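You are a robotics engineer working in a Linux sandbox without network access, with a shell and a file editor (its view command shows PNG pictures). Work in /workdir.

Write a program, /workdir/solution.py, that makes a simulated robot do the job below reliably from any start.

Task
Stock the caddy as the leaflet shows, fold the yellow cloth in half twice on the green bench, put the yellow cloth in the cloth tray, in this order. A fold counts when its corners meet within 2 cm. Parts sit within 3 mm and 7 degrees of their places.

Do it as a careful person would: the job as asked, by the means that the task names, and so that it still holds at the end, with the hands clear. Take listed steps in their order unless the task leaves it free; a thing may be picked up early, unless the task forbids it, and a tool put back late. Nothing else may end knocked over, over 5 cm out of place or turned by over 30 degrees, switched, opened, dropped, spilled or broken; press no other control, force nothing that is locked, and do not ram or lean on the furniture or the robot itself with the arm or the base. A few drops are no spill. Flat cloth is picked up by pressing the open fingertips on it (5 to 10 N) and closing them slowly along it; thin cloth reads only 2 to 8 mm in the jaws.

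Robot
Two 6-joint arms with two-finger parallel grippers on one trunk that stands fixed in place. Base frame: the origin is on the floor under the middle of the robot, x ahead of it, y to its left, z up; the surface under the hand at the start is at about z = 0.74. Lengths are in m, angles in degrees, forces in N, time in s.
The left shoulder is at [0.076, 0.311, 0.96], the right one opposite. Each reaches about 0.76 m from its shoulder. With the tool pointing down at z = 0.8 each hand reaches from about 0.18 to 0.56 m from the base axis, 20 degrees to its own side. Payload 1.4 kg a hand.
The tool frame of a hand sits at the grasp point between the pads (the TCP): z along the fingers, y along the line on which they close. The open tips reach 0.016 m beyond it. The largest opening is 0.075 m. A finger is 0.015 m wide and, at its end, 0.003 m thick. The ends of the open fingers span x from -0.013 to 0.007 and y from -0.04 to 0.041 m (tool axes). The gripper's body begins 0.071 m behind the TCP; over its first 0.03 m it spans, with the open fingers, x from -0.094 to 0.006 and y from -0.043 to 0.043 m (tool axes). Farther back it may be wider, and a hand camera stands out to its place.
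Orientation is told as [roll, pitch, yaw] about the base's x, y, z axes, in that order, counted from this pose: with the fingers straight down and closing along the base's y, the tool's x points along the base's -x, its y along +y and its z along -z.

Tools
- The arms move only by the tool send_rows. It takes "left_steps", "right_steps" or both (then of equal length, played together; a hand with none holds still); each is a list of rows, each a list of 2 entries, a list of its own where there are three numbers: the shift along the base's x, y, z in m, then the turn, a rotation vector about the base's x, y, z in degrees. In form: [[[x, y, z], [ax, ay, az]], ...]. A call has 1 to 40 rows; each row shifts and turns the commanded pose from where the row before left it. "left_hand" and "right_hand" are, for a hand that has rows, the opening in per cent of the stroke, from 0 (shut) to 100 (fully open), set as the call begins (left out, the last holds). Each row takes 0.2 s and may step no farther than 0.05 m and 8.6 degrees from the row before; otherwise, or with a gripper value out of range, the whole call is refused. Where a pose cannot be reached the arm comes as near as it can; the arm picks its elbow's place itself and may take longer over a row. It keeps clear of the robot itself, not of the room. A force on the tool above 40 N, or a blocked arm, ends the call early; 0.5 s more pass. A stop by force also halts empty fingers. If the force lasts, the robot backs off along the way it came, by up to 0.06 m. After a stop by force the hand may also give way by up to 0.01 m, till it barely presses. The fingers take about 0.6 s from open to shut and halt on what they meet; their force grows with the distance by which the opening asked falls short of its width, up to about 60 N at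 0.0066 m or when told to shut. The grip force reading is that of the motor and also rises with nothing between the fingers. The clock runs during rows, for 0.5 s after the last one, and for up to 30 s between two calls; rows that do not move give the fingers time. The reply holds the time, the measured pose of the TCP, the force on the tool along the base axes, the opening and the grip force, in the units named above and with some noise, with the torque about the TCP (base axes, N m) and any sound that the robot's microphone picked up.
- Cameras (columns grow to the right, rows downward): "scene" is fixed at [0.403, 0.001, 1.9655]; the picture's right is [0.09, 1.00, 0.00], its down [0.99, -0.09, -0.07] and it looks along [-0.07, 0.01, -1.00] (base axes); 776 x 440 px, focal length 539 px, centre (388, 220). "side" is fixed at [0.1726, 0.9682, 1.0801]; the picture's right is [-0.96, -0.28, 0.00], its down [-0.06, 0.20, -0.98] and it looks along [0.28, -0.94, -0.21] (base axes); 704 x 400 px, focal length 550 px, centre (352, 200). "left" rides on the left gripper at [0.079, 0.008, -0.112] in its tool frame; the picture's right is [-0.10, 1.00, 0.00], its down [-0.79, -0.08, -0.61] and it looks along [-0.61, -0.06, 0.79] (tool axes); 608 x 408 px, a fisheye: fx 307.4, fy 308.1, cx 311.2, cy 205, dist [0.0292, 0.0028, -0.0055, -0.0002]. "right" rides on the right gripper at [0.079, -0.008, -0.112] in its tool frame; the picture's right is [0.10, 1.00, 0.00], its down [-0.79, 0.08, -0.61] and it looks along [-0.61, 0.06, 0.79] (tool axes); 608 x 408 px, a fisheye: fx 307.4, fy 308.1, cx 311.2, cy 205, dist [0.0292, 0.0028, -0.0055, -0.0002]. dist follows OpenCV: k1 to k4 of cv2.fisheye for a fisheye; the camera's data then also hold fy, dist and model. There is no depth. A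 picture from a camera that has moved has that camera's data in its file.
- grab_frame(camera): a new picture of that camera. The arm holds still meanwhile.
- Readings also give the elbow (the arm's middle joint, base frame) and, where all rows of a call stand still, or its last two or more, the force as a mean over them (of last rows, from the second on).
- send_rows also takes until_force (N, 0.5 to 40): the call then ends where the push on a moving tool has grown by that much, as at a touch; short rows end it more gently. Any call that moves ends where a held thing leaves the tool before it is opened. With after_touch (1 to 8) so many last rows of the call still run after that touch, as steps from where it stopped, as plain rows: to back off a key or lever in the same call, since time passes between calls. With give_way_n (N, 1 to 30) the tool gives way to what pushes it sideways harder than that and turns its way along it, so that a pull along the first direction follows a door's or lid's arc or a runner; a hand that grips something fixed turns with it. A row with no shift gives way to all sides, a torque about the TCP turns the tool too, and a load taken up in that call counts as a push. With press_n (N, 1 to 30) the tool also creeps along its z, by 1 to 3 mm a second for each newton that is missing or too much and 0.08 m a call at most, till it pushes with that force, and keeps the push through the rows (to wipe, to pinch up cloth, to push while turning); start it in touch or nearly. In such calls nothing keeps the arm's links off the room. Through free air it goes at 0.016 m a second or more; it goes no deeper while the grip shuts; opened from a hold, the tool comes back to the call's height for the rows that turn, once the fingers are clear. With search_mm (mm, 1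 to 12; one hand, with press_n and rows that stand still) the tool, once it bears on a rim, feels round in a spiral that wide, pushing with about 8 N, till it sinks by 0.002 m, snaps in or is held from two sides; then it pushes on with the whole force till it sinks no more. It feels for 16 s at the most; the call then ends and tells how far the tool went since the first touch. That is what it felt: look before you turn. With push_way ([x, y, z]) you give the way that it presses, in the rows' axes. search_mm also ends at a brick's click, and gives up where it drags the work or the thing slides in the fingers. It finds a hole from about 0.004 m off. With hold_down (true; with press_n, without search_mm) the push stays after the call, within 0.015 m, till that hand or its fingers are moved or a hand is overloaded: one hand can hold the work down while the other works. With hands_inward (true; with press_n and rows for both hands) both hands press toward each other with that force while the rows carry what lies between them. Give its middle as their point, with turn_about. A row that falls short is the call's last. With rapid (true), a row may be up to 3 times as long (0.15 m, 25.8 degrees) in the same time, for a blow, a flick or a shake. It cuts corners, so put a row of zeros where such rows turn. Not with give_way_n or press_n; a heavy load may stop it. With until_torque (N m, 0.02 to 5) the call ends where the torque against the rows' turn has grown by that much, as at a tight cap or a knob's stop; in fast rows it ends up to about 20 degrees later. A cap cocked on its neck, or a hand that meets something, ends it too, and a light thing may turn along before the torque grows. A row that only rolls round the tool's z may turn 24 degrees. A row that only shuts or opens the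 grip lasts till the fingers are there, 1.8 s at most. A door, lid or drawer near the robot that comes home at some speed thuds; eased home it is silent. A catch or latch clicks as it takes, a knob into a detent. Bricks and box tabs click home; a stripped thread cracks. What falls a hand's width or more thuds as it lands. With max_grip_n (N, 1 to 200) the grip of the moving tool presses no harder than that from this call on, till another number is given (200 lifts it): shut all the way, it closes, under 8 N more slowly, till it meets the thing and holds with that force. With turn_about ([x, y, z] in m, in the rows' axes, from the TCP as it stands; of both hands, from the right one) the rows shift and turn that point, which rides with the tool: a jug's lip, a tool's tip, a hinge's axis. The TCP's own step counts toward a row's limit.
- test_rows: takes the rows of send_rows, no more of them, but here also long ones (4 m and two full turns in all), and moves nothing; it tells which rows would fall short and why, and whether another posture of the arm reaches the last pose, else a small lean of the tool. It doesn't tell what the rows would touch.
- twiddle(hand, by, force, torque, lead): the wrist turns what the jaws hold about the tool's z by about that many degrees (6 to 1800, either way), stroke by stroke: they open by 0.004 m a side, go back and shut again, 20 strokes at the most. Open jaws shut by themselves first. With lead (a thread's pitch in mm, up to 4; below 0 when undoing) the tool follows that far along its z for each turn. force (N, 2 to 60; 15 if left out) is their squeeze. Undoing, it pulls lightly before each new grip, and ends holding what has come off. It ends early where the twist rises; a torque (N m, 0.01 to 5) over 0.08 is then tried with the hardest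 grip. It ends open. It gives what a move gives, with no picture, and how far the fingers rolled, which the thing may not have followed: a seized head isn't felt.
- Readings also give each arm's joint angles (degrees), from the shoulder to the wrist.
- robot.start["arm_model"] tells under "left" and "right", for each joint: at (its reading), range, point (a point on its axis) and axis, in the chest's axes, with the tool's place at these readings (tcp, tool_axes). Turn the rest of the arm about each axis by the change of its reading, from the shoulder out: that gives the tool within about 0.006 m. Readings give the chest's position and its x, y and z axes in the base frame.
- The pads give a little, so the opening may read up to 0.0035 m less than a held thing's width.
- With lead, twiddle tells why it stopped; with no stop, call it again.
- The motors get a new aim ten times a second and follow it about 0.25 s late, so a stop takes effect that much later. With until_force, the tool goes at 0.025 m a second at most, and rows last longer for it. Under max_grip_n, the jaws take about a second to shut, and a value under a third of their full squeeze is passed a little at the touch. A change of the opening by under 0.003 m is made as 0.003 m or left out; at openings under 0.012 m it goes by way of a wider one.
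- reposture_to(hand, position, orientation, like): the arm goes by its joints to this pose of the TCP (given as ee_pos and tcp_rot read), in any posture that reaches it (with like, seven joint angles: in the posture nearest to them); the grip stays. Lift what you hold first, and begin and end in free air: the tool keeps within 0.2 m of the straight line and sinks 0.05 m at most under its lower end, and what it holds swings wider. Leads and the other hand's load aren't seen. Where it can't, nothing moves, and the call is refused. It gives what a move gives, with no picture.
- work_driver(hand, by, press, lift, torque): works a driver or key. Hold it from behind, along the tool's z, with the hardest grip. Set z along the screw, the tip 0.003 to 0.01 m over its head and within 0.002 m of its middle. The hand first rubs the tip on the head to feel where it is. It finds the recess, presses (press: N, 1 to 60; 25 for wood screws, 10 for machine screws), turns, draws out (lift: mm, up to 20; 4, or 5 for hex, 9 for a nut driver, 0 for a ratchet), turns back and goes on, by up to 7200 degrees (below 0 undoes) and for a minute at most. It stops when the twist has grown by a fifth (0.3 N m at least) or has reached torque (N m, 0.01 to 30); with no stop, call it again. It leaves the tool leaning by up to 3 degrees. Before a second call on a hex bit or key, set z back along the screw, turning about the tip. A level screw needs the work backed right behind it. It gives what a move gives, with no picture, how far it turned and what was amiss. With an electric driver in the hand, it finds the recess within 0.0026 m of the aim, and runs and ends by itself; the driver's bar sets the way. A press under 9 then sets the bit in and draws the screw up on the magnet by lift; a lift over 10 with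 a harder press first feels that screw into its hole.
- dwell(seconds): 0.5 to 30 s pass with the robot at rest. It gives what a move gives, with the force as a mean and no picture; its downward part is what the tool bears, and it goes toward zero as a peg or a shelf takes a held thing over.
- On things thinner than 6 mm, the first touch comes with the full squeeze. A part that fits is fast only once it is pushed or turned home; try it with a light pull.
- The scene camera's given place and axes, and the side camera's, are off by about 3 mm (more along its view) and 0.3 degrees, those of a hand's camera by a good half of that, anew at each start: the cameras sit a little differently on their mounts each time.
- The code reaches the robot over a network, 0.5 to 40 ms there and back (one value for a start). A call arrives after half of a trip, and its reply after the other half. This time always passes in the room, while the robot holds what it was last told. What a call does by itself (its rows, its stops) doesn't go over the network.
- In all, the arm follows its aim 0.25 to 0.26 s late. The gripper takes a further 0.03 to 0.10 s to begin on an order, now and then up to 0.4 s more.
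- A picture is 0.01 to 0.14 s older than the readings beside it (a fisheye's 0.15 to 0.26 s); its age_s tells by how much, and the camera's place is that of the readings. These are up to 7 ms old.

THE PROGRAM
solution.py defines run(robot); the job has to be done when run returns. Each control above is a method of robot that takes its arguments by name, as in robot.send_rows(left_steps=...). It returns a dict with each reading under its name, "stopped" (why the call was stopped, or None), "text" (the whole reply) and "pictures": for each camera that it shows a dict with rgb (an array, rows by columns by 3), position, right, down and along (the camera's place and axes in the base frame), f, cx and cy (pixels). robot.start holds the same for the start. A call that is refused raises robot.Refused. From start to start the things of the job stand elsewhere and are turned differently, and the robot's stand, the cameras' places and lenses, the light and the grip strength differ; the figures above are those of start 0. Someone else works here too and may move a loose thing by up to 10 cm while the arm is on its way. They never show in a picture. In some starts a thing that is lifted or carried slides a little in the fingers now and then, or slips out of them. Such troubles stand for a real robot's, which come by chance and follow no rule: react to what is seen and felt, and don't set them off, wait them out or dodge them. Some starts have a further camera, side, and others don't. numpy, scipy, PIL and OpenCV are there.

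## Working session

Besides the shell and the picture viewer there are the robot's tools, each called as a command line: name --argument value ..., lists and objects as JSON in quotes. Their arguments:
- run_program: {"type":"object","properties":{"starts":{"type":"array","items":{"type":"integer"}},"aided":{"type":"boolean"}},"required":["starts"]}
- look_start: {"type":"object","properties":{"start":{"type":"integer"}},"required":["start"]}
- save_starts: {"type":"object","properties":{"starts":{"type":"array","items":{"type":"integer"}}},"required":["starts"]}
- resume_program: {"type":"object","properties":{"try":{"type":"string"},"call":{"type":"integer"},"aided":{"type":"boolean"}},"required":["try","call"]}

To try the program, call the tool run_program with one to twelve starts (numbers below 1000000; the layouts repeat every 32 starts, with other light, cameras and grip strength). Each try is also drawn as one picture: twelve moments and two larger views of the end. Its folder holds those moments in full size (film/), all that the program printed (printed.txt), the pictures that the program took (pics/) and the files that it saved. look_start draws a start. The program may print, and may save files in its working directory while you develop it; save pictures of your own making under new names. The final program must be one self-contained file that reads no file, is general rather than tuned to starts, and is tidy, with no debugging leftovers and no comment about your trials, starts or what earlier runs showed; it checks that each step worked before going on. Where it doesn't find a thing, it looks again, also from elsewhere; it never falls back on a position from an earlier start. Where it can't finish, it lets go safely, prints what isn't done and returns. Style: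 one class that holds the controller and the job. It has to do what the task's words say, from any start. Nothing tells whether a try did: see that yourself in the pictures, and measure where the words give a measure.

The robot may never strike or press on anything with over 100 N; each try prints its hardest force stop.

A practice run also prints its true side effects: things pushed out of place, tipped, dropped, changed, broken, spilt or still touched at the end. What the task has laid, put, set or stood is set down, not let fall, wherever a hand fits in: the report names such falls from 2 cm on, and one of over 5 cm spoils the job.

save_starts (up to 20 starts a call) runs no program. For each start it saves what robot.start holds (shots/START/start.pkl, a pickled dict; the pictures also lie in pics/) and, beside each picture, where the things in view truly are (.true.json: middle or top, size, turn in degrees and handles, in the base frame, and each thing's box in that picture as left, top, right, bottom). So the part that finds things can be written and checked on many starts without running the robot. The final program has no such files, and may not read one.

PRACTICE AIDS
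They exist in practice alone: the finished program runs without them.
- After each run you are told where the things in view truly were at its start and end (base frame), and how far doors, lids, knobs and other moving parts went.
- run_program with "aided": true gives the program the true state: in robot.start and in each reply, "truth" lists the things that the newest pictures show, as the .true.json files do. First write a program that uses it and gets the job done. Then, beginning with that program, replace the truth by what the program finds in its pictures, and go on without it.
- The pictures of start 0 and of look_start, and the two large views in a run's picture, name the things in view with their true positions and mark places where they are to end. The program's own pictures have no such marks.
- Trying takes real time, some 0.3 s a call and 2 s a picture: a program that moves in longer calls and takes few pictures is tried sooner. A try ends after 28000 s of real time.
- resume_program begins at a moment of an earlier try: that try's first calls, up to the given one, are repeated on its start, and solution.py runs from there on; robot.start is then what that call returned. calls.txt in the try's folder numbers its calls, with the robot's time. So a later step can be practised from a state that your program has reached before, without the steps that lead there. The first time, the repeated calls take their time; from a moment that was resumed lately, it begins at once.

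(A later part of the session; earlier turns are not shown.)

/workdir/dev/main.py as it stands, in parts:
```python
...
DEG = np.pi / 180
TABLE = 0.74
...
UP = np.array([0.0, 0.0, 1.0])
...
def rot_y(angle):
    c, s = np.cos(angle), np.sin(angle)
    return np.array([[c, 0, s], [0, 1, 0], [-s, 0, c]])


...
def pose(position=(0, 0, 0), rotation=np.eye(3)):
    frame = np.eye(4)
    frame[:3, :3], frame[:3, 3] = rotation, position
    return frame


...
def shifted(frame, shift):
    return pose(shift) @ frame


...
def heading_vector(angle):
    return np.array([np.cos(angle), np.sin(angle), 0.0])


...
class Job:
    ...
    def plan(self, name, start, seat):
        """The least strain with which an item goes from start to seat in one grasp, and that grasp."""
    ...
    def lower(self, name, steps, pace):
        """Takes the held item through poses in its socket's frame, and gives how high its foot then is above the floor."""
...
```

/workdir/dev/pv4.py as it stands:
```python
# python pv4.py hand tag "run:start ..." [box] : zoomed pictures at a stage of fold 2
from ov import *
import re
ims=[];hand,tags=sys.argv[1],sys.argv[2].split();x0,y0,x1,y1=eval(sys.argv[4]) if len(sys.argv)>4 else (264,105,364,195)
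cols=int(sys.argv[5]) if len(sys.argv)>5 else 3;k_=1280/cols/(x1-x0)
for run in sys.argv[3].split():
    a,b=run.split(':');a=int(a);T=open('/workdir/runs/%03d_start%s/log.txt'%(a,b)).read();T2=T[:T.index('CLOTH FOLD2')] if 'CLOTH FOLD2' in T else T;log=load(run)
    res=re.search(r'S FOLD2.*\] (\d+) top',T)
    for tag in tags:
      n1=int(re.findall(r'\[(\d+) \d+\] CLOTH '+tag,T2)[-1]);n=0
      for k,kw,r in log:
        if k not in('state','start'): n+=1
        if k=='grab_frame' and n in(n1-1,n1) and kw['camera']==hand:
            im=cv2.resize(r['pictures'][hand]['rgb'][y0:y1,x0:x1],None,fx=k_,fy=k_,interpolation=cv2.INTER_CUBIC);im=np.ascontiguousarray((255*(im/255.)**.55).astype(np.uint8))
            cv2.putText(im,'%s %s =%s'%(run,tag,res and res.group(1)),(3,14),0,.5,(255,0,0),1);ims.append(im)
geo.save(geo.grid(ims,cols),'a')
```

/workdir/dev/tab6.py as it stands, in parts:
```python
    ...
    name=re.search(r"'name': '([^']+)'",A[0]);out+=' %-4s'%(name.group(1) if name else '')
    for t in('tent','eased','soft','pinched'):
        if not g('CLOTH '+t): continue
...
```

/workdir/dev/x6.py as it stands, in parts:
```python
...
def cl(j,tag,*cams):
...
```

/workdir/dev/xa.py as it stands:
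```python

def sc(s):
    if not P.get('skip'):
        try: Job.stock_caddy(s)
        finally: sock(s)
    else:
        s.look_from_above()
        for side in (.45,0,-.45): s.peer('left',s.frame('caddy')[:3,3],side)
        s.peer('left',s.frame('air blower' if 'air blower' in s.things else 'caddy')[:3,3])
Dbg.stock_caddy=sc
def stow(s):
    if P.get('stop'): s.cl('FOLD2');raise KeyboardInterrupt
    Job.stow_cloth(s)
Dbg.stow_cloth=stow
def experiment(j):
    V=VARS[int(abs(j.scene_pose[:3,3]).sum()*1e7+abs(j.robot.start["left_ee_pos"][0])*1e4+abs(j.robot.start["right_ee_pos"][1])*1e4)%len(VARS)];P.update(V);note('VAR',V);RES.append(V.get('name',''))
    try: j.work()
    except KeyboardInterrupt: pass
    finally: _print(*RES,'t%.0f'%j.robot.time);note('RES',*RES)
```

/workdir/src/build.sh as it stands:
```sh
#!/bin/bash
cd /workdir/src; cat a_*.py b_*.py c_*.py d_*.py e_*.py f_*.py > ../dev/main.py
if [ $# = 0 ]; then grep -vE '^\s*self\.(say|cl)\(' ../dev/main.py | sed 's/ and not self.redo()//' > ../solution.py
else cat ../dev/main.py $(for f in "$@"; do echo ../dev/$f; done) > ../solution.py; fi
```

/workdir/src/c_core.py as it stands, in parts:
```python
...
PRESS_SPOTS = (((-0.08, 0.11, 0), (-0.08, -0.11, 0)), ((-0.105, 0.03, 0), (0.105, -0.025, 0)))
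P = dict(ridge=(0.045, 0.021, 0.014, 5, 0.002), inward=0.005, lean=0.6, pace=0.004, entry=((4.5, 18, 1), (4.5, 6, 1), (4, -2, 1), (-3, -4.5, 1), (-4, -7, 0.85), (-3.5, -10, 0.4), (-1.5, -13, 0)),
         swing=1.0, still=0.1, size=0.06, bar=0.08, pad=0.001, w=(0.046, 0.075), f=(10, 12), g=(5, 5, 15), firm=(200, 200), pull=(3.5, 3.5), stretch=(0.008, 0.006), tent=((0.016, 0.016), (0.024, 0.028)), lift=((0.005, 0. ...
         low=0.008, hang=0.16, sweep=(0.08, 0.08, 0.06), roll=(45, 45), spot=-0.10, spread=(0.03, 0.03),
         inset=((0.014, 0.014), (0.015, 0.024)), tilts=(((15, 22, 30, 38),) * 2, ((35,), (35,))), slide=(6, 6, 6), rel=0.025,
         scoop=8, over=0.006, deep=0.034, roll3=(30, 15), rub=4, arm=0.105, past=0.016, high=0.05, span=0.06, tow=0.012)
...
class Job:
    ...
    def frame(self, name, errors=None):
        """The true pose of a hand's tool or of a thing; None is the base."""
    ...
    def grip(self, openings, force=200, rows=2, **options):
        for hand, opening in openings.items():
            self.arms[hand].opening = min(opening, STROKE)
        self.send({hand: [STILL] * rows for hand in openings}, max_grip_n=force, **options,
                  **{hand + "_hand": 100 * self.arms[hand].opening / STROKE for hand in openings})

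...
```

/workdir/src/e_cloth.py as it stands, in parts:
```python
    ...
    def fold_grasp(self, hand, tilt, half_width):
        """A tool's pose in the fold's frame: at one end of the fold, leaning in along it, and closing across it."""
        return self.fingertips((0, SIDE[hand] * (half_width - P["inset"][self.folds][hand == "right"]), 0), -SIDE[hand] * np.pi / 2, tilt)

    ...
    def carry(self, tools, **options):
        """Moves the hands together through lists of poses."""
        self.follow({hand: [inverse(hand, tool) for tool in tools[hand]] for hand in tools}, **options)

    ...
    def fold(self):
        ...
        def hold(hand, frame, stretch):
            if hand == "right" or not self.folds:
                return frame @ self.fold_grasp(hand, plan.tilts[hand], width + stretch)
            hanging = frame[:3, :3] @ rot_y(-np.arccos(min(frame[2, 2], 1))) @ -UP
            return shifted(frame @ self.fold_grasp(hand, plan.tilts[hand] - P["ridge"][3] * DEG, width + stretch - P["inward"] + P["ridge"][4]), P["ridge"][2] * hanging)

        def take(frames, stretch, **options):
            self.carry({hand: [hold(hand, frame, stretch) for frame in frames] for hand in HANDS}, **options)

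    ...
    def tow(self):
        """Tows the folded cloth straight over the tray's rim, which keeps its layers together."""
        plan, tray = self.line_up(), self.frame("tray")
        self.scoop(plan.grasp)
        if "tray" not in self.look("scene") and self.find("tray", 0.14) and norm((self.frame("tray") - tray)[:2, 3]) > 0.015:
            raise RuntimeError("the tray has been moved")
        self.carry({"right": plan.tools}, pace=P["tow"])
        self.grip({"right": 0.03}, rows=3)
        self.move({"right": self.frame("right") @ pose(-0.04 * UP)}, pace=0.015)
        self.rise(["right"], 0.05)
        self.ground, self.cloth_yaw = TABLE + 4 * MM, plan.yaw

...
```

```bash
cd /workdir/src; python - <<'E'
s=open('e_cloth.py').read()
a=s.index("            hanging = frame[:3, :3] @ rot_y(");b=s.index("        def take(frames")
s=s[:a]+'''            lower = frame @ pose(-P["ridge"][2] * UP)
            lower[2, 3] = max(lower[2, 3], TABLE + P["low"])
            return lower @ self.fold_grasp(hand, plan.tilts[hand] - P["ridge"][3] * DEG, width + stretch - P["inward"] + P["ridge"][4])

'''+s[b:]
open('e_cloth.py','w').write(s)
s=open('../dev/xa.py').read()
import re
s=re.sub(r"V=VARS\[.*%len\(VARS\)\];","V=VARS[int(round(abs(j.scene_pose[:3,3]).sum()*1e4))%len(VARS)];",s)
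open('../dev/xa.py','w').write(s)
E
cd ../dev; cat > v_.py <<'E'
T0=(0.016,0.016);L0=(0.005,0.005)
B=dict(skip=1,stop=1,inset=((0.014, 0.014), (0.015, 0.024)),w=(0.046,0.046),tent=(T0,(0.024,0.025)),lift=(L0,(0.012,0.006)),stretch=(0.008,0.003))
VARS=[dict(B,name='h25',ridge=(0.025,0.016,0.008,0,0.0)),
      dict(B,name='h45',ridge=(0.045,0.021,0.014,5,0.002)),
      dict(B,name='h70',ridge=(0.07,0.035,0.018,9,0.005))]
E
cd ../src; ./build.sh dbg.py x6.py xa.py v_.py; cd ../dev; OMP_NUM_THREADS=1 timeout 300 python fake.py 29 2>&1 | tail -3
```

```text
h70 FOLD2 408 t183
```

run_program --starts '[578,579,583,605,610,611,615,637,642,643,647,669]' --aided true

```text
start 578: the program ran to its end; ended at 184 s after 96 calls; force stops 0; side effects: none; picture: runs/049_start578/film.png
truly, at the start (base frame, m): caddy middle [0.548, 0.305, 0.757], turned -89.0 degrees; blue tissue pack middle [0.617, 0.46, 0.775], turned 7.0 degrees; red air blower middle [0.368, 0.268, 0.797], turned -15.0 degrees; dropper bottle middle [0.439, 0.423, 0.787], turned 166.0 degrees; purple inspection torch middle [0.349, 0.333, 0.775], turned 126.0 degrees; swab tube middle [0.441, 0.327, 0.779], turned 150.0 degrees; finger cot jar middle [0.318, 0.428, 0.77], turned 28.0 degrees; yellow cloth middle [0.444, 0.034, 0.742], its own corners [[0.302, 0.188, 0.741], [0.291, -0.108, 0.741], [0.587, -0.103, 0.741], [0.597, 0.163, 0.741]], 94% lying open; green bench top [0.63, 0.05, 0.74], turned 90.0 degrees; cloth tray top [0.417, -0.247, 0.744], turned 113.0 degrees; cloth tray middle [0.417, -0.247, 0.751], turned -67.0 degrees
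truly, at the end (base frame, m): caddy middle [0.548, 0.305, 0.757], turned -89.0 degrees; blue tissue pack middle [0.617, 0.46, 0.775], turned 7.0 degrees; red air blower middle [0.368, 0.268, 0.797], turned -15.0 degrees; dropper bottle middle [0.439, 0.423, 0.787], turned 166.0 degrees; purple inspection torch middle [0.349, 0.333, 0.775], turned 126.0 degrees; swab tube middle [0.441, 0.327, 0.779], turned 150.0 degrees; finger cot jar middle [0.318, 0.428, 0.77], turned 28.0 degrees; yellow cloth middle [0.468, -0.005, 0.744], its own corners [[0.547, 0.057, 0.743], [0.548, 0.057, 0.745], [0.54, 0.065, 0.746], [0.54, 0.06, 0.741]], 27% lying open; green bench top [0.63, 0.05, 0.74], turned 90.0 degrees; cloth tray top [0.417, -0.249, 0.744], turned 113.0 degrees; cloth tray middle [0.417, -0.249, 0.751], turned -67.0 degrees
h25 FOLD2 11 t184

start 579: the program ran to its end; ended at 184 s after 96 calls; force stops 0; side effects: none; picture: runs/049_start579/film.png
truly, at the start (base frame, m): caddy middle [0.551, 0.327, 0.757], turned 92.0 degrees; blue tissue pack middle [0.369, 0.579, 0.775], turned -3.0 degrees; red air blower middle [0.496, 0.544, 0.797], turned -48.0 degrees; dropper bottle middle [0.377, 0.333, 0.787], turned 12.0 degrees; purple inspection torch middle [0.444, 0.308, 0.775], turned 104.0 degrees; swab tube middle [0.417, 0.39, 0.779], turned 87.0 degrees; finger cot jar middle [0.325, 0.434, 0.77], turned 38.0 degrees; yellow cloth middle [0.471, 0.031, 0.742], its own corners [[0.326, 0.182, 0.741], [0.321, -0.114, 0.741], [0.617, -0.104, 0.741], [0.622, 0.163, 0.741]], 95% lying open; green bench top [0.68, 0.05, 0.74], turned 90.0 degrees; cloth tray top [0.537, -0.241, 0.744], turned 102.0 degrees; cloth tray middle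 [0.537, -0.241, 0.751], turned -78.0 degrees
truly, at the end (base frame, m): caddy middle [0.551, 0.327, 0.757], turned 92.0 degrees; blue tissue pack middle [0.369, 0.579, 0.775], turned -3.0 degrees; red air blower middle [0.496, 0.544, 0.797], turned -48.0 degrees; dropper bottle middle [0.377, 0.333, 0.787], turned 12.0 degrees; purple inspection torch middle [0.444, 0.308, 0.775], turned 104.0 degrees; swab tube middle [0.417, 0.39, 0.779], turned 87.0 degrees; finger cot jar middle [0.325, 0.434, 0.77], turned 38.0 degrees; yellow cloth middle [0.462, -0.006, 0.744], its own corners [[0.553, 0.038, 0.743], [0.556, 0.034, 0.745], [0.551, 0.042, 0.746], [0.547, 0.041, 0.741]], 27% lying open; green bench top [0.68, 0.05, 0.74], turned 90.0 degrees; cloth tray top [0.537, -0.241, 0.744], turned 102.0 degrees
h25 FOLD2 12 t184

start 583: the program ran to its end; ended at 192 s after 102 calls; force stops 0; side effects: none; picture: runs/049_start583/film.png
truly, at the start (base frame, m): caddy middle [0.574, 0.314, 0.757], turned 98.0 degrees; blue tissue pack middle [0.458, 0.481, 0.775], turned 38.0 degrees; red air blower middle [0.371, 0.548, 0.797], turned 51.0 degrees; dropper bottle middle [0.38, 0.383, 0.787], turned 57.0 degrees; purple inspection torch middle [0.302, 0.396, 0.775], turned -173.0 degrees; swab tube middle [0.286, 0.45, 0.779], turned 27.0 degrees; finger cot jar middle [0.385, 0.454, 0.77], turned -137.0 degrees; yellow cloth middle [0.488, 0.025, 0.742], its own corners [[0.329, 0.161, 0.741], [0.353, -0.134, 0.741], [0.646, -0.095, 0.741], [0.625, 0.171, 0.741]], 95% lying open; green bench top [0.63, 0.05, 0.74], turned 90.0 degrees; cloth tray top [0.421, -0.315, 0.744], turned 101.0 degrees; cloth tray middle [0.421, -0.315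, 0.751], turned -79.0 degrees
truly, at the end (base frame, m): caddy middle [0.575, 0.376, 0.757], turned 98.0 degrees; blue tissue pack middle [0.458, 0.481, 0.775], turned 38.0 degrees; red air blower middle [0.371, 0.548, 0.797], turned 51.0 degrees; dropper bottle middle [0.38, 0.383, 0.787], turned 57.0 degrees; purple inspection torch middle [0.302, 0.396, 0.775], turned -173.0 degrees; swab tube middle [0.286, 0.45, 0.779], turned 27.0 degrees; finger cot jar middle [0.385, 0.454, 0.77], turned -137.0 degrees; yellow cloth middle [0.462, -0.051, 0.744], its own corners [[0.554, -0.006, 0.743], [0.554, -0.009, 0.746], [0.547, 0.0, 0.746], [0.546, -0.006, 0.741]], 27% lying open; green bench top [0.63, 0.05, 0.74], turned 90.0 degrees; cloth tray top [0.421, -0.315, 0.744], turned 101.0 degrees; cloth tray middle [0.421, -0.315, 0.751], turned -79.0 degrees
h25 FOLD2 11 t192

start 605: the program ran to its end; ended at 187 s after 96 calls; force stops 0; side effects: none; picture: runs/049_start605/film.png
truly, at the start (base frame, m): caddy middle [0.534, 0.373, 0.757], turned -53.0 degrees; blue tissue pack middle [0.345, 0.459, 0.775], turned 62.0 degrees; red air blower middle [0.509, 0.14, 0.797], turned 52.0 degrees; dropper bottle middle [0.343, 0.284, 0.787], turned 119.0 degrees; purple inspection torch middle [0.33, 0.197, 0.775], turned -144.0 degrees; swab tube middle [0.423, 0.214, 0.779], turned 150.0 degrees; finger cot jar middle [0.249, 0.204, 0.77], turned 116.0 degrees; yellow cloth middle [0.425, -0.063, 0.742], its own corners [[0.256, 0.06, 0.741], [0.303, -0.232, 0.741], [0.592, -0.171, 0.741], [0.551, 0.093, 0.741]], 95% lying open; green bench top [0.63, -0.05, 0.74], turned 90.0 degrees; cloth tray top [0.536, -0.376, 0.744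], turned 111.0 degrees
truly, at the end (base frame, m): caddy middle [0.534, 0.373, 0.757], turned -53.0 degrees; blue tissue pack middle [0.345, 0.459, 0.775], turned 62.0 degrees; red air blower middle [0.509, 0.14, 0.797], turned 52.0 degrees; dropper bottle middle [0.343, 0.284, 0.787], turned 119.0 degrees; purple inspection torch middle [0.33, 0.197, 0.775], turned -144.0 degrees; swab tube middle [0.423, 0.214, 0.779], turned 150.0 degrees; finger cot jar middle [0.249, 0.204, 0.77], turned 116.0 degrees; yellow cloth middle [0.462, -0.058, 0.743], its own corners [[0.552, -0.016, 0.743], [0.554, -0.012, 0.744], [0.551, -0.01, 0.746], [0.546, -0.015, 0.741]], 27% lying open; green bench top [0.63, -0.05, 0.74], turned 90.0 degrees; cloth tray top [0.536, -0.376, 0.744], turned 111.0 degrees; cloth tray middle [0.536, -0.376, 0.751], turned -69.0 degrees
h45 FOLD2 9 t187

start 610: the program ran to its end; ended at 187 s after 96 calls; force stops 0; side effects: none; picture: runs/049_start610/film.png
truly, at the start (base frame, m): caddy middle [0.547, 0.305, 0.757], turned -89.0 degrees; blue tissue pack middle [0.617, 0.46, 0.775], turned 7.0 degrees; red air blower middle [0.368, 0.268, 0.797], turned -15.0 degrees; dropper bottle middle [0.439, 0.423, 0.787], turned 166.0 degrees; purple inspection torch middle [0.349, 0.333, 0.775], turned 126.0 degrees; swab tube middle [0.441, 0.327, 0.779], turned 150.0 degrees; finger cot jar middle [0.318, 0.428, 0.77], turned 28.0 degrees; yellow cloth middle [0.444, 0.035, 0.742], its own corners [[0.302, 0.188, 0.741], [0.291, -0.108, 0.741], [0.587, -0.103, 0.741], [0.597, 0.163, 0.741]], 94% lying open; green bench top [0.63, 0.05, 0.74], turned 90.0 degrees; cloth tray top [0.417, -0.247, 0.744], turned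 113.0 degrees; cloth tray middle [0.417, -0.247, 0.751], turned -67.0 degrees
truly, at the end (base frame, m): caddy middle [0.547, 0.305, 0.757], turned -89.0 degrees; blue tissue pack middle [0.617, 0.46, 0.775], turned 7.0 degrees; red air blower middle [0.368, 0.268, 0.797], turned -15.0 degrees; dropper bottle middle [0.439, 0.423, 0.787], turned 166.0 degrees; purple inspection torch middle [0.349, 0.333, 0.775], turned 126.0 degrees; swab tube middle [0.441, 0.327, 0.779], turned 150.0 degrees; finger cot jar middle [0.318, 0.428, 0.77], turned 28.0 degrees; yellow cloth middle [0.444, -0.001, 0.744], its own corners [[0.52, 0.064, 0.743], [0.519, 0.072, 0.745], [0.515, 0.071, 0.746], [0.512, 0.064, 0.741]], 27% lying open; green bench top [0.63, 0.05, 0.74], turned 90.0 degrees; cloth tray top [0.417, -0.249, 0.744], turned 113.0 degrees; cloth tray middle [0.417, -0.249, 0.751], turned -67.0 degrees
h70 FOLD2 11 t188

start 611: the program ran to its end; ended at 180 s after 95 calls; force stops 0; side effects: none; picture: runs/049_start611/film.png
truly, at the start (base frame, m): caddy middle [0.551, 0.327, 0.757], turned 92.0 degrees; blue tissue pack middle [0.369, 0.578, 0.775], turned -3.0 degrees; red air blower middle [0.496, 0.544, 0.797], turned -48.0 degrees; dropper bottle middle [0.377, 0.332, 0.787], turned 12.0 degrees; purple inspection torch middle [0.445, 0.308, 0.775], turned 104.0 degrees; swab tube middle [0.417, 0.39, 0.779], turned 87.0 degrees; finger cot jar middle [0.325, 0.434, 0.77], turned 38.0 degrees; yellow cloth middle [0.471, 0.031, 0.742], its own corners [[0.326, 0.181, 0.741], [0.321, -0.115, 0.741], [0.617, -0.104, 0.741], [0.622, 0.163, 0.741]], 95% lying open; green bench top [0.68, 0.05, 0.74], turned 90.0 degrees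; cloth tray top [0.537, -0.242, 0.744], turned 102.0 degrees; cloth tray middle [0.537, -0.242, 0.751], turned -78.0 degrees
truly, at the end (base frame, m): caddy middle [0.551, 0.327, 0.757], turned 92.0 degrees; blue tissue pack middle [0.369, 0.578, 0.775], turned -3.0 degrees; red air blower middle [0.496, 0.544, 0.797], turned -48.0 degrees; dropper bottle middle [0.377, 0.332, 0.787], turned 12.0 degrees; purple inspection torch middle [0.445, 0.308, 0.775], turned 104.0 degrees; swab tube middle [0.417, 0.39, 0.779], turned 87.0 degrees; finger cot jar middle [0.325, 0.434, 0.77], turned 38.0 degrees; yellow cloth middle [0.463, -0.022, 0.743], its own corners [[0.541, 0.043, 0.743], [0.543, 0.039, 0.745], [0.535, 0.045, 0.749], [0.535, 0.044, 0.741]], 27% lying open; green bench top [0.68, 0.05, 0.74], turned 90.0 degrees; cloth tray top [0.537, -0.242, 0.744], turned 102.0 degrees
h25 FOLD2 10 t180

start 615: the program ran to its end; ended at 180 s after 95 calls; force stops 0; side effects: none; picture: runs/049_start615/film.png
truly, at the start (base frame, m): caddy middle [0.574, 0.314, 0.757], turned 98.0 degrees; blue tissue pack middle [0.458, 0.481, 0.775], turned 38.0 degrees; red air blower middle [0.371, 0.548, 0.797], turned 51.0 degrees; dropper bottle middle [0.38, 0.383, 0.787], turned 57.0 degrees; purple inspection torch middle [0.302, 0.396, 0.775], turned -173.0 degrees; swab tube middle [0.286, 0.45, 0.779], turned 27.0 degrees; finger cot jar middle [0.385, 0.454, 0.77], turned -137.0 degrees; yellow cloth middle [0.488, 0.025, 0.742], its own corners [[0.329, 0.161, 0.741], [0.353, -0.134, 0.741], [0.646, -0.095, 0.741], [0.625, 0.171, 0.741]], 95% lying open; green bench top [0.63, 0.05, 0.74], turned 90.0 degrees; cloth tray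 top [0.421, -0.315, 0.744], turned 101.0 degrees; cloth tray middle [0.421, -0.315, 0.751], turned -79.0 degrees
truly, at the end (base frame, m): caddy middle [0.574, 0.314, 0.757], turned 98.0 degrees; blue tissue pack middle [0.458, 0.481, 0.775], turned 38.0 degrees; red air blower middle [0.371, 0.548, 0.797], turned 51.0 degrees; dropper bottle middle [0.38, 0.383, 0.787], turned 57.0 degrees; purple inspection torch middle [0.302, 0.396, 0.775], turned -173.0 degrees; swab tube middle [0.286, 0.45, 0.779], turned 27.0 degrees; finger cot jar middle [0.385, 0.454, 0.77], turned -137.0 degrees; yellow cloth middle [0.449, -0.041, 0.745], its own corners [[0.536, 0.002, 0.741], [0.541, 0.026, 0.742], [0.522, 0.015, 0.746], [0.516, 0.008, 0.741]], 30% lying open; green bench top [0.63, 0.05, 0.74], turned 90.0 degrees; cloth tray top [0.421, -0.315, 0.744], turned 101.0 degrees; cloth tray middle [0.421, -0.315, 0.751], turned -79.0 degrees
h70 FOLD2 30 t180

start 637: the program ran to its end; ended at 188 s after 96 calls; force stops 0; side effects: none; picture: runs/049_start637/film.png
truly, at the start (base frame, m): caddy middle [0.534, 0.373, 0.757], turned -53.0 degrees; blue tissue pack middle [0.345, 0.459, 0.775], turned 62.0 degrees; red air blower middle [0.509, 0.14, 0.797], turned 52.0 degrees; dropper bottle middle [0.343, 0.284, 0.787], turned 119.0 degrees; purple inspection torch middle [0.33, 0.197, 0.775], turned -144.0 degrees; swab tube middle [0.423, 0.214, 0.779], turned 150.0 degrees; finger cot jar middle [0.249, 0.204, 0.77], turned 116.0 degrees; yellow cloth middle [0.425, -0.063, 0.742], its own corners [[0.256, 0.06, 0.741], [0.303, -0.232, 0.741], [0.592, -0.171, 0.741], [0.551, 0.093, 0.741]], 95% lying open; green bench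 top [0.63, -0.05, 0.74], turned 90.0 degrees; cloth tray top [0.536, -0.376, 0.744], turned 111.0 degrees; caddy leaflet middle [0.772, 0.23, 0.873], turned -93.0 degrees
truly, at the end (base frame, m): caddy middle [0.534, 0.373, 0.757], turned -53.0 degrees; blue tissue pack middle [0.345, 0.459, 0.775], turned 62.0 degrees; red air blower middle [0.509, 0.14, 0.797], turned 52.0 degrees; dropper bottle middle [0.343, 0.284, 0.787], turned 119.0 degrees; purple inspection torch middle [0.33, 0.197, 0.775], turned -144.0 degrees; swab tube middle [0.423, 0.214, 0.779], turned 150.0 degrees; finger cot jar middle [0.249, 0.204, 0.77], turned 116.0 degrees; yellow cloth middle [0.458, -0.058, 0.744], its own corners [[0.549, -0.012, 0.743], [0.549, -0.021, 0.746], [0.548, -0.019, 0.746], [0.545, -0.012, 0.741]], 27% lying open; green bench top [0.63, -0.05, 0.74], turned 90.0 degrees; cloth tray top [0.536, -0.376, 0.744], turned 111.0 degrees; cloth tray middle [0.536, -0.376, 0.751], turned -69.0 degrees
h25 FOLD2 11 t188

start 642: the program ran to its end; ended at 186 s after 97 calls; force stops 0; side effects: none; picture: runs/049_start642/film.png
truly, at the start (base frame, m): caddy middle [0.547, 0.305, 0.757], turned -89.0 degrees; blue tissue pack middle [0.617, 0.46, 0.775], turned 7.0 degrees; red air blower middle [0.368, 0.268, 0.797], turned -15.0 degrees; dropper bottle middle [0.439, 0.423, 0.787], turned 166.0 degrees; purple inspection torch middle [0.349, 0.333, 0.775], turned 126.0 degrees; swab tube middle [0.441, 0.327, 0.779], turned 150.0 degrees; finger cot jar middle [0.318, 0.428, 0.77], turned 28.0 degrees; yellow cloth middle [0.444, 0.035, 0.742], its own corners [[0.302, 0.188, 0.741], [0.291, -0.108, 0.741], [0.587, -0.103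, 0.741], [0.597, 0.163, 0.741]], 94% lying open; green bench top [0.63, 0.05, 0.74], turned 90.0 degrees; cloth tray top [0.417, -0.247, 0.744], turned 113.0 degrees; cloth tray middle [0.417, -0.247, 0.751], turned -67.0 degrees
truly, at the end (base frame, m): caddy middle [0.547, 0.305, 0.757], turned -89.0 degrees; blue tissue pack middle [0.617, 0.46, 0.775], turned 7.0 degrees; red air blower middle [0.368, 0.268, 0.797], turned -15.0 degrees; dropper bottle middle [0.439, 0.423, 0.787], turned 166.0 degrees; purple inspection torch middle [0.349, 0.333, 0.775], turned 126.0 degrees; swab tube middle [0.441, 0.327, 0.779], turned 150.0 degrees; finger cot jar middle [0.318, 0.428, 0.77], turned 28.0 degrees; yellow cloth middle [0.464, -0.001, 0.743], its own corners [[0.542, 0.064, 0.743], [0.545, 0.062, 0.745], [0.538, 0.067, 0.746], [0.531, 0.068, 0.741]], 27% lying open; green bench top [0.63, 0.05, 0.74], turned 90.0 degrees; cloth tray top [0.418, -0.25, 0.744], turned 113.0 degrees; cloth tray middle [0.418, -0.25, 0.751], turned -67.0 degrees
h45 FOLD2 15 t186

start 643: the program ran to its end; ended at 182 s after 99 calls; force stops 0; side effects: none; picture: runs/049_start643/film.png
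truly, at the start (base frame, m): caddy middle [0.551, 0.327, 0.757], turned 92.0 degrees; blue tissue pack middle [0.369, 0.578, 0.775], turned -3.0 degrees; red air blower middle [0.496, 0.544, 0.797], turned -48.0 degrees; dropper bottle middle [0.377, 0.332, 0.787], turned 12.0 degrees; purple inspection torch middle [0.445, 0.308, 0.775], turned 104.0 degrees; swab tube middle [0.417, 0.39, 0.779], turned 87.0 degrees; finger cot jar middle [0.325, 0.434, 0.77], turned 38.0 degrees; yellow cloth middle [0.471, 0.031, 0.742], its own corners [[0.326, 0.181, 0.741], [0.321, -0.115, 0.741], [0.617, -0.104, 0.741], [0.622, 0.163, 0.741]], 95% lying open; green bench top [0.68, 0.05, 0.74], turned 90.0 degrees; cloth tray top [0.537, -0.242, 0.744], turned 102.0 degrees; cloth tray middle [0.537, -0.242, 0.751], turned -78.0 degrees
truly, at the end (base frame, m): caddy middle [0.551, 0.327, 0.757], turned 92.0 degrees; blue tissue pack middle [0.369, 0.578, 0.775], turned -3.0 degrees; red air blower middle [0.496, 0.544, 0.797], turned -48.0 degrees; dropper bottle middle [0.377, 0.332, 0.787], turned 12.0 degrees; purple inspection torch middle [0.445, 0.308, 0.775], turned 104.0 degrees; swab tube middle [0.417, 0.39, 0.779], turned 87.0 degrees; finger cot jar middle [0.325, 0.434, 0.77], turned 38.0 degrees; yellow cloth middle [0.445, -0.006, 0.744], its own corners [[0.529, 0.034, 0.743], [0.524, 0.066, 0.741], [0.512, 0.077, 0.742], [0.523, 0.037, 0.741]], 29% lying open; green bench top [0.68, 0.05, 0.74], turned 90.0 degrees; cloth tray top [0.537, -0.242, 0.744], turned 102.0 degrees
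h45 !its corners do not meet. Not done: fold the cloth in half twice; its corners do not m FOLD2 46 t182

start 647: the program ran to its end; ended at 226 s after 133 calls; force stops 0; side effects: none; picture: runs/049_start647/film.png
truly, at the start (base frame, m): caddy middle [0.574, 0.314, 0.757], turned 98.0 degrees; blue tissue pack middle [0.458, 0.481, 0.775], turned 38.0 degrees; red air blower middle [0.37, 0.548, 0.797], turned 51.0 degrees; dropper bottle middle [0.379, 0.383, 0.787], turned 57.0 degrees; purple inspection torch middle [0.302, 0.396, 0.775], turned -173.0 degrees; swab tube middle [0.286, 0.45, 0.779], turned 27.0 degrees; finger cot jar middle [0.385, 0.454, 0.77], turned -137.0 degrees; yellow cloth middle [0.488, 0.025, 0.742], its own corners [[0.329, 0.161, 0.741], [0.353, -0.134, 0.741], [0.646, -0.095, 0.741], [0.625, 0.171, 0.741]], 95% lying open; green bench top [0.63, 0.05, 0.74], turned 90.0 degrees; cloth tray top [0.421, -0.314, 0.744], turned 101.0 degrees; cloth tray middle [0.421, -0.314, 0.751], turned -79.0 degrees
truly, at the end (base frame, m): caddy middle [0.574, 0.314, 0.757], turned 98.0 degrees; blue tissue pack middle [0.458, 0.481, 0.775], turned 38.0 degrees; red air blower middle [0.37, 0.548, 0.797], turned 51.0 degrees; dropper bottle middle [0.379, 0.383, 0.787], turned 57.0 degrees; purple inspection torch middle [0.302, 0.396, 0.775], turned -173.0 degrees; swab tube middle [0.286, 0.45, 0.779], turned 27.0 degrees; finger cot jar middle [0.385, 0.454, 0.77], turned -137.0 degrees; yellow cloth middle [0.463, -0.033, 0.744], its own corners [[0.553, 0.014, 0.743], [0.553, 0.015, 0.745], [0.545, 0.023, 0.746], [0.543, 0.021, 0.741]], 27% lying open; green bench top [0.63, 0.05, 0.74], turned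 90.0 degrees; cloth tray top [0.421, -0.314, 0.744], turned 101.0 degrees; cloth tray middle [0.421, -0.314, 0.751], turned -79.0 degrees
h45 FOLD2 12 t226

start 669: the program ran to its end; ended at 190 s after 96 calls; force stops 0; side effects: none; picture: runs/049_start669/film.png
truly, at the start (base frame, m): caddy middle [0.534, 0.373, 0.757], turned -53.0 degrees; blue tissue pack middle [0.345, 0.459, 0.775], turned 62.0 degrees; red air blower middle [0.509, 0.14, 0.797], turned 52.0 degrees; dropper bottle middle [0.343, 0.284, 0.787], turned 119.0 degrees; purple inspection torch middle [0.33, 0.197, 0.775], turned -144.0 degrees; swab tube middle [0.423, 0.214, 0.779], turned 150.0 degrees; finger cot jar middle [0.249, 0.204, 0.77], turned 116.0 degrees; yellow cloth middle [0.425, -0.063, 0.742], its own corners [[0.256, 0.06, 0.741], [0.303, -0.232, 0.741], [0.592, -0.171, 0.741], [0.551, 0.093, 0.741]], 95% lying open; green bench top [0.63, -0.05, 0.74], turned 90.0 degrees; cloth tray top [0.536, -0.376, 0.744], turned 111.0 degrees
truly, at the end (base frame, m): caddy middle [0.534, 0.373, 0.757], turned -53.0 degrees; blue tissue pack middle [0.345, 0.459, 0.775], turned 62.0 degrees; red air blower middle [0.509, 0.14, 0.797], turned 52.0 degrees; dropper bottle middle [0.343, 0.284, 0.787], turned 119.0 degrees; purple inspection torch middle [0.33, 0.197, 0.775], turned -144.0 degrees; swab tube middle [0.423, 0.214, 0.779], turned 150.0 degrees; finger cot jar middle [0.249, 0.204, 0.77], turned 116.0 degrees; yellow cloth middle [0.46, -0.084, 0.747], its own corners [[0.552, -0.047, 0.743], [0.505, -0.113, 0.741], [0.549, -0.037, 0.744], [0.548, -0.046, 0.741]], 30% lying open; green bench top [0.63, -0.05, 0.74], turned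 90.0 degrees; cloth tray top [0.536, -0.376, 0.744], turned 111.0 degrees; cloth tray middle [0.536, -0.376, 0.751], turned -69.0 degrees
h70 FOLD2 87 t190
```

```bash
cd /workdir/dev; sed -i "s/for t in('tent','eased','soft','pinched'):/for t in('eased','arch','soft','pinched'):/" tab6.py; python tab6.py 49 | sort -k2,2
```

```text
049:578 h25  e  8 12 (-1 -1) a  8 13 (-1 -2) s 29 36 (-3 -3) p 29 36 (-3 -3) z [22 18 18 31] g 3.5 2.9 F   7, -2   8, -2  -0,  5 =11
049:579 h25  e 12 11 (-3  1) a 12 12 (-3  0) s 16 18 (-5  2) p 16 18 (-5  2) z [13  9 10 19] g 3.4 2.7 F   7, -1  11, -4   4,  2 =12
049:583 h25  e  9 14 ( 0  0) a 11 19 ( 0  0) s 19 36 (-1 -1) p 19 36 (-1 -1) z [12 10 12 24] g 3.7 3.7 F   8,  2   8, -1  -0,  6 =11
049:611 h25  e  9 15 (-2  1) a  8 17 (-1  0) s 26 37 (-4  2) p 26 37 (-4  2) z [21 18 18 29] g 3.7 2.8 F   6, -0   8, -4  -0,  1 =10
049:637 h25  e  7 12 ( 0  0) a  7 16 ( 0 -1) s 29 32 ( 0  3) p 29 32 ( 0  3) z [21 21 21 28] g 3.9 2.7 F   4,  1   6, -7   5, -6 =11
049:605 h45  e  9 17 (-2  1) a 12 22 (-2 -1) s 26 36 ( 0  1) p 26 36 ( 0  1) z [13 10 13 20] g 3.4 5.0 F   6,  1   7,  5   3,  6 =9
049:642 h45  e  8 12 ( 0 -1) a 16 19 ( 0 -2) s 27 39 (-3 -4) p 27 39 (-2 -3) z [23 17 17 29] g 3.6 2.6 F  11, -3  15, -4   7, -0 =15
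049:643 h45  e  9 15 ( 2 -1) a 11 29 ( 2 -1) s 21 34 ( 2  0) p 27 37 ( 5 -2) z [18 14 27 41] g 3.6 2.9 F   6, -3  -0, 29 -13, 39 =46
049:647 h45  e 11  5 ( 0  0) a 12  1 (-0  1) s 12  1 (-0  1) p 12  1 (-0  1) z [27 19 23 38] g 0.0 0.0 F  11, -4  11, -3   1,  2 =12
049:610 h70  e 11 13 ( 1 -1) a 29 33 ( 0 -2) s 46 51 ( 0 -2) p 46 51 ( 0 -2) z [23 19 21 28] g 4.2 2.9 F   8,  1   6,  8   3,  7 =11
049:615 h70  e 10 14 ( 0 -1) a 31 52 (-3 -17) s 48 70 (-14 -14) p 48 70 (-13 -14) z [39 25 26 45] g 3.7 3.4 F  21, -1  20, 23   4,  8 =30
049:669 h70  e  6 10 ( 2 -1) a 17 23 ( 3 -1) s 19 25 ( 2 -1) p 19 25 ( 3 -1) z [ 5  1  1 11] g 1.8 2.4 F   4,  0 -22,-76  -2,  9 =87
```

```bash
cd /workdir/dev; OMP_NUM_THREADS=1 timeout 200 python pv4.py right pinched "49:643 49:615 49:669 49:578 49:579 49:583" "(204,75,404,225)"; cp ../v/a.png ../v/b.png;  OMP_NUM_THREADS=1 timeout 200 python pv4.py left "arch" "49:643 49:615 49:669 49:578 49:579 49:583" "(204,75,424,225)"; python -c "
import cv2,numpy as np
cv2.imwrite('/workdir/v/a.png',np.vstack([cv2.imread('/workdir/v/b.png')[:,:1278],cv2.imread('/workdir/v/a.png')[:,:1278]]))"; grep -h "RELIEF\|PINCH\|TEXT\|undone" ../runs/049_start647/log.txt | cut -c1-200 | tail -12
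```

```text
[39 65] RELIEF 4.9 3.0
[41 68] PINCH left soft 0 firm 2.1 [-3.2  0.5  0.4] right soft 0 firm 2.1 [0.4 0.9 0.3]
    TEXT send_rows stopped in row 2 (left hand): the held thing left the tool; the commanded pose is now the measured one ['stopped in row 2 (left hand): the held thing left the tool; the commanded po
[79 146] RELIEF 10.6 4.9
[85 160] PINCH left soft 0 firm 0.0 [-0.7  0.  -1.3] right soft 0 firm 0.0 [ 0.2 -0.5 -3. ]
[93 166] CLOTH undone [[299, 101, 741], [586, 29, 741], [583, 28, 743], [296, 99, 742]] top 0.747
[114 188] RELIEF 7.7 5.3
[120 198] PINCH left soft 0 firm 5.1 [ 1.8 -0.6 -0.3] right soft 0 firm 3.1 [ 0.1 -0.2 -2.6]
```

View /workdir/v/a.png

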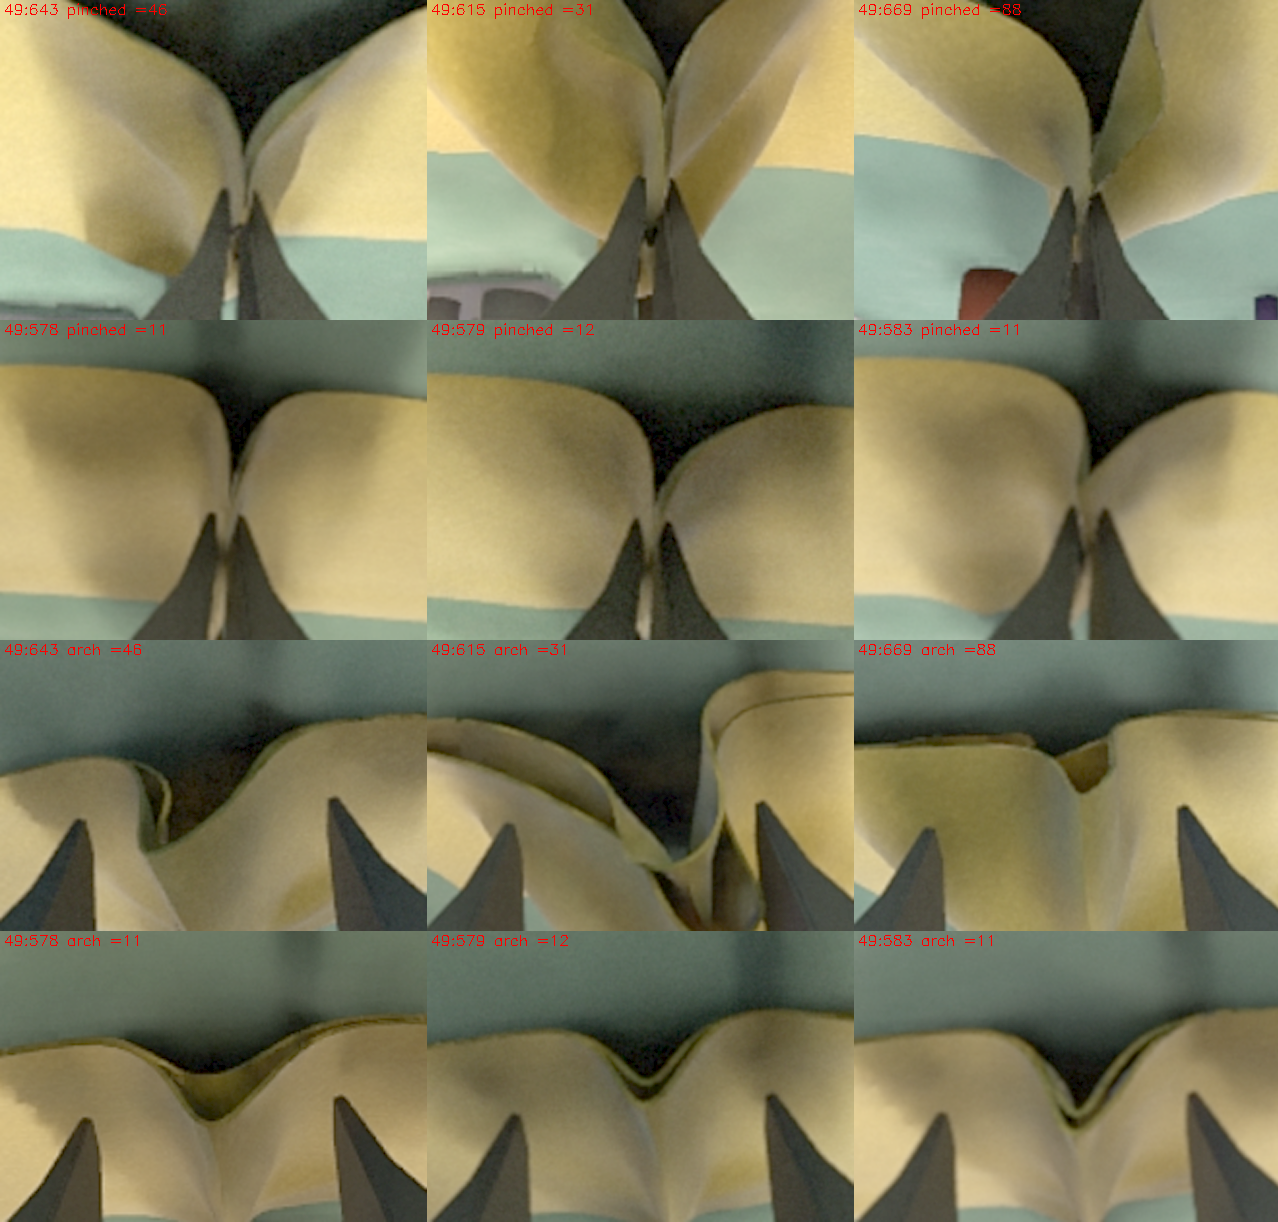

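```bash
cd /workdir/runs; for d in 037_start163 037_start3 037_start99 037_start35 042_start203 042_start204 042_start198 042_start206 038_start27; do echo "== $d $(grep -h 'PLAN3' $d/log.txt | cut -d']' -f2) $(grep -h 'PINCH [0-9]' $d/log.txt | cut -d']' -f2)"; grep -h '^  S' $d/log.txt | cut -c1-110; done
```

```text
== 037_start163  PLAN3 4.3 (3, 22, 252, -2, 24, 30)  PINCH 3.2
  S FOLD2 [[-1, 1, -1], [1, 1, 1], [-1, 2, 2], [1, -4, -3]] 7 top 0.754
  S LAUNCH [[0, 0, -1], [1, 2, 1], [-1, 1, 2], [1, -4, -3]] 7 top 0.754
  S touch [[0, 0, -1], [1, 2, 1], [-1, 1, 2], [1, -4, -3]] 7 top 0.754
  S pinched [[-1, 1, -1], [1, 3, 1], [0, 1, 2], [1, -4, -3]] 8 top 0.761
  S TRAY [[-6, 1, -1], [6, 5, 2], [9, -1, 3], [-9, -5, -3]] 19 top 0.757
== 037_start3  PLAN3 4.5 (4, 21, 255, -2, 24, 30)  PINCH 2.9
  S FOLD2 [[-2, 3, -1], [4, 5, 2], [-1, -3, 2], [-2, -5, -3]] 13 top 0.763
  S LAUNCH [[-2, 3, -1], [4, 5, 2], [-1, -3, 2], [-2, -5, -3]] 13 top 0.763
  S touch [[-2, 3, -1], [4, 5, 2], [-1, -3, 2], [-2, -5, -3]] 13 top 0.759
  S pinched [[-3, 3, -1], [4, 5, 2], [0, -3, 2], [-2, -5, -3]] 13 top 0.757
  S TRAY [[-6, 2, -1], [8, 6, 2], [6, -4, 2], [-8, -4, -3]] 20 top 0.763
== 037_start99  PLAN3 4.0 (2, 21, 253, -2, 24, 30)  PINCH 3.3
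  S FOLD2 [[-1, 0, -1], [5, 4, 2], [-2, -1, 2], [-2, -4, -3]] 11 top 0.757
  S LAUNCH [[-2, 1, -1], [5, 4, 2], [-2, -1, 2], [-1, -4, -3]] 11 top 0.757
  S touch [[-2, 1, -1], [5, 4, 2], [-2, -1, 2], [-1, -4, -3]] 11 top 0.757
  S pinched [[-3, 2, -1], [4, 5, 2], [2, -4, 2], [-3, -3, -3]] 12 top 0.761
  S TRAY [[-5, 4, -2], [7, 7, 2], [5, -9, 2], [-7, -2, -4]] 18 top 0.763
== 037_start35  PLAN3 3.4 (1, 20, 259, -2, 24, 30)  PINCH 3.5
  S FOLD2 [[-2, 1, -1], [8, 7, 1], [-4, -4, 2], [-2, -4, -3]] 16 top 0.761
  S LAUNCH [[-2, 1, -1], [8, 7, 2], [-4, -5, 2], [-2, -3, -3]] 16 top 0.761
  S touch [[-2, 1, -1], [8, 7, 2], [-4, -5, 2], [-2, -3, -3]] 16 top 0.761
  S pinched [[-3, 1, -1], [8, 7, 2], [-3, -5, 2], [-2, -4, -3]] 16 top 0.761
  S TRAY [[-3, 1, -1], [9, 7, 2], [0, -4, 2], [-6, -4, -3]] 19 top 0.761
== 042_start203  PLAN3 2.7 (3, 12, 269, -2, 12, 30)  PINCH 4.1
  S FOLD2 [[-5, 0, -1], [5, 4, 1], [3, 3, 2], [-3, -7, -3]] 14 top 0.765
  S LAUNCH [[-5, 0, -1], [5, 4, 1], [3, 2, 2], [-3, -6, -3]] 14 top 0.765
  S touch [[-5, 0, -1], [5, 4, 1], [3, 3, 2], [-3, -6, -3]] 14 top 0.761
  S pinched [[-5, 0, -1], [4, 4, 2], [5, 1, 3], [-4, -6, -3]] 14 top 0.768
  S TRAY [[-7, -2, -1], [7, 5, 1], [8, 3, 3], [-8, -5, -3]] 19 top 0.767
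== 042_start204  PLAN3 3.4 (3, 12, 262, -2, 24, 30)  PINCH 3.4
  S FOLD2 [[-1, 1, -1], [0, 3, 1], [-1, 1, 2], [2, -5, -3]] 9 top 0.753
  S LAUNCH [[0, 1, -1], [0, 3, 1], [-1, 1, 2], [2, -4, -3]] 8 top 0.753
  S touch [[0, 1, -1], [0, 3, 1], [-1, 1, 2], [2, -4, -3]] 8 top 0.753
  S pinched [[-1, 1, -1], [0, 3, 1], [0, 0, 2], [1, -4, -3]] 8 top 0.758
  S TRAY [[-4, 1, -1], [5, 5, 1], [7, -1, 3], [-7, -5, -3]] 16 top 0.757
== 042_start198  PLAN3 2.6 (0, -10, 282, -2, 12, 15)  PINCH 3.6
  S FOLD2 [[1, 1, -1], [-2, 3, 1], [1, 2, 2], [0, -6, -3]] 10 top 0.758
  S LAUNCH [[1, 1, -1], [-2, 3, 1], [1, 2, 2], [0, -6, -3]] 10 top 0.758
  S touch [[1, 1, -1], [-2, 3, 1], [1, 2, 2], [0, -6, -3]] 10 top 0.758
  S pinched [[1, 2, -1], [-1, 2, 1], [1, 1, 2], [-1, -5, -3]] 9 top 0.762
  S TRAY [[0, 2, -1], [0, 2, 1], [4, 0, 2], [-3, -4, -3]] 9 top 0.765
== 042_start206  PLAN3 4.5 (4, 23, 269, -2, 12, 30)  PINCH 3.7
  S FOLD2 [[1, 2, -1], [-3, 1, 1], [-1, 1, 2], [3, -5, -3]] 9 top 0.759
  S LAUNCH [[1, 2, -1], [-3, 2, 1], [0, 1, 2], [2, -5, -3]] 9 top 0.759
  S touch [[1, 2, -1], [-3, 2, 1], [0, 1, 2], [2, -5, -3]] 9 top 0.759
  S pinched [[1, 3, -1], [-3, 1, 1], [0, 0, 3], [2, -4, -3]] 8 top 0.768
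  S TRAY [[1, 2, -1], [0, 1, 1], [3, 0, 3], [-3, -4, -3]] 9 top 0.779
== 038_start27  PLAN3 1.3 (1, 0, 296, -2, 12, 30)  PINCH 4.2
  S FOLD2 [[3, 5, -1], [1, 6, 1], [-3, -2, 2], [-1, -9, -3]] 15 top 0.762
  S LAUNCH [[2, 5, -1], [2, 6, 1], [-3, -3, 2], [-1, -8, -3]] 14 top 0.762
  S touch [[2, 5, -1], [2, 6, 1], [-3, -3, 2], [-1, -8, -3]] 14 top 0.762
  S pinched [[2, 5, -1], [2, 6, 1], [-1, -3, 2], [-3, -8, -3]] 15 top 0.766
  S TRAY [[-2, 6, -2], [5, 6, 1], [5, -5, 3], [-7, -7, -3]] 18 top 0.755
```

```bash
cd /workdir/src; python - <<'E'
s=open('e_cloth.py').read()
s=s.replace('''        self.carry({"right": plan.tools}, pace=P["tow"])
        self.grip({"right": 0.03}, rows=3)
''','''        for k in range(0, len(plan.tools), 2):
            self.carry({"right": plan.tools[k:k + 2]}, pace=P["tow"], settle=0)
            self.cl("tow%d" % k)
        if P["flap"]:
            end, way = plan.tools[-1], -heading_vector(plan.yaw)
            self.carry({"right": [shifted(end, P["flap"] * UP - back * way) for back in [0.45 * P["flap"]]]}, pace=P["tow"])
            self.cl("flap")
            self.carry({"right": [shifted(end, 0.55 * P["flap"] * UP - 0.1 * P["flap"] * way), shifted(end, 0.004 * way)]}, pace=P["tow"])
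            self.cl("down")
        self.grip({"right": 0.03}, rows=3)
        self.cl("open")
''')
open('e_cloth.py','w').write(s)
s=open('c_core.py').read()
s=s.replace("P = dict(ridge=","P = dict(flap=0, ridge=")
open('c_core.py','w').write(s)
E
cd ../dev; cat > v_.py <<'E'
T0=(0.016,0.016);L0=(0.005,0.005)
B=dict(skip=1,inset=((0.014, 0.014), (0.015, 0.024)),w=(0.046,0.046),tent=(T0,(0.024,0.025)),lift=(L0,(0.012,0.006)),stretch=(0.008,0.003))
VARS=[dict(B,name='h25',ridge=(0.025,0.016,0.008,0,0.0)),
      dict(B,name='h25f',ridge=(0.025,0.016,0.008,0,0.0),flap=0.09),
      dict(B,name='h18',ridge=(0.018,0.014,0.007,0,0.0)),
      dict(B,name='h18f',ridge=(0.018,0.014,0.007,0,0.0),flap=0.09)]
E
cd ../src; ./build.sh dbg.py x6.py xa.py v_.py; cd ../dev; OMP_NUM_THREADS=1 timeout 300 python fake.py 29 2>&1 | tail -3
```

```text
h25 FOLD2 408 LAUNCH 408 TRAY 408 t239
```

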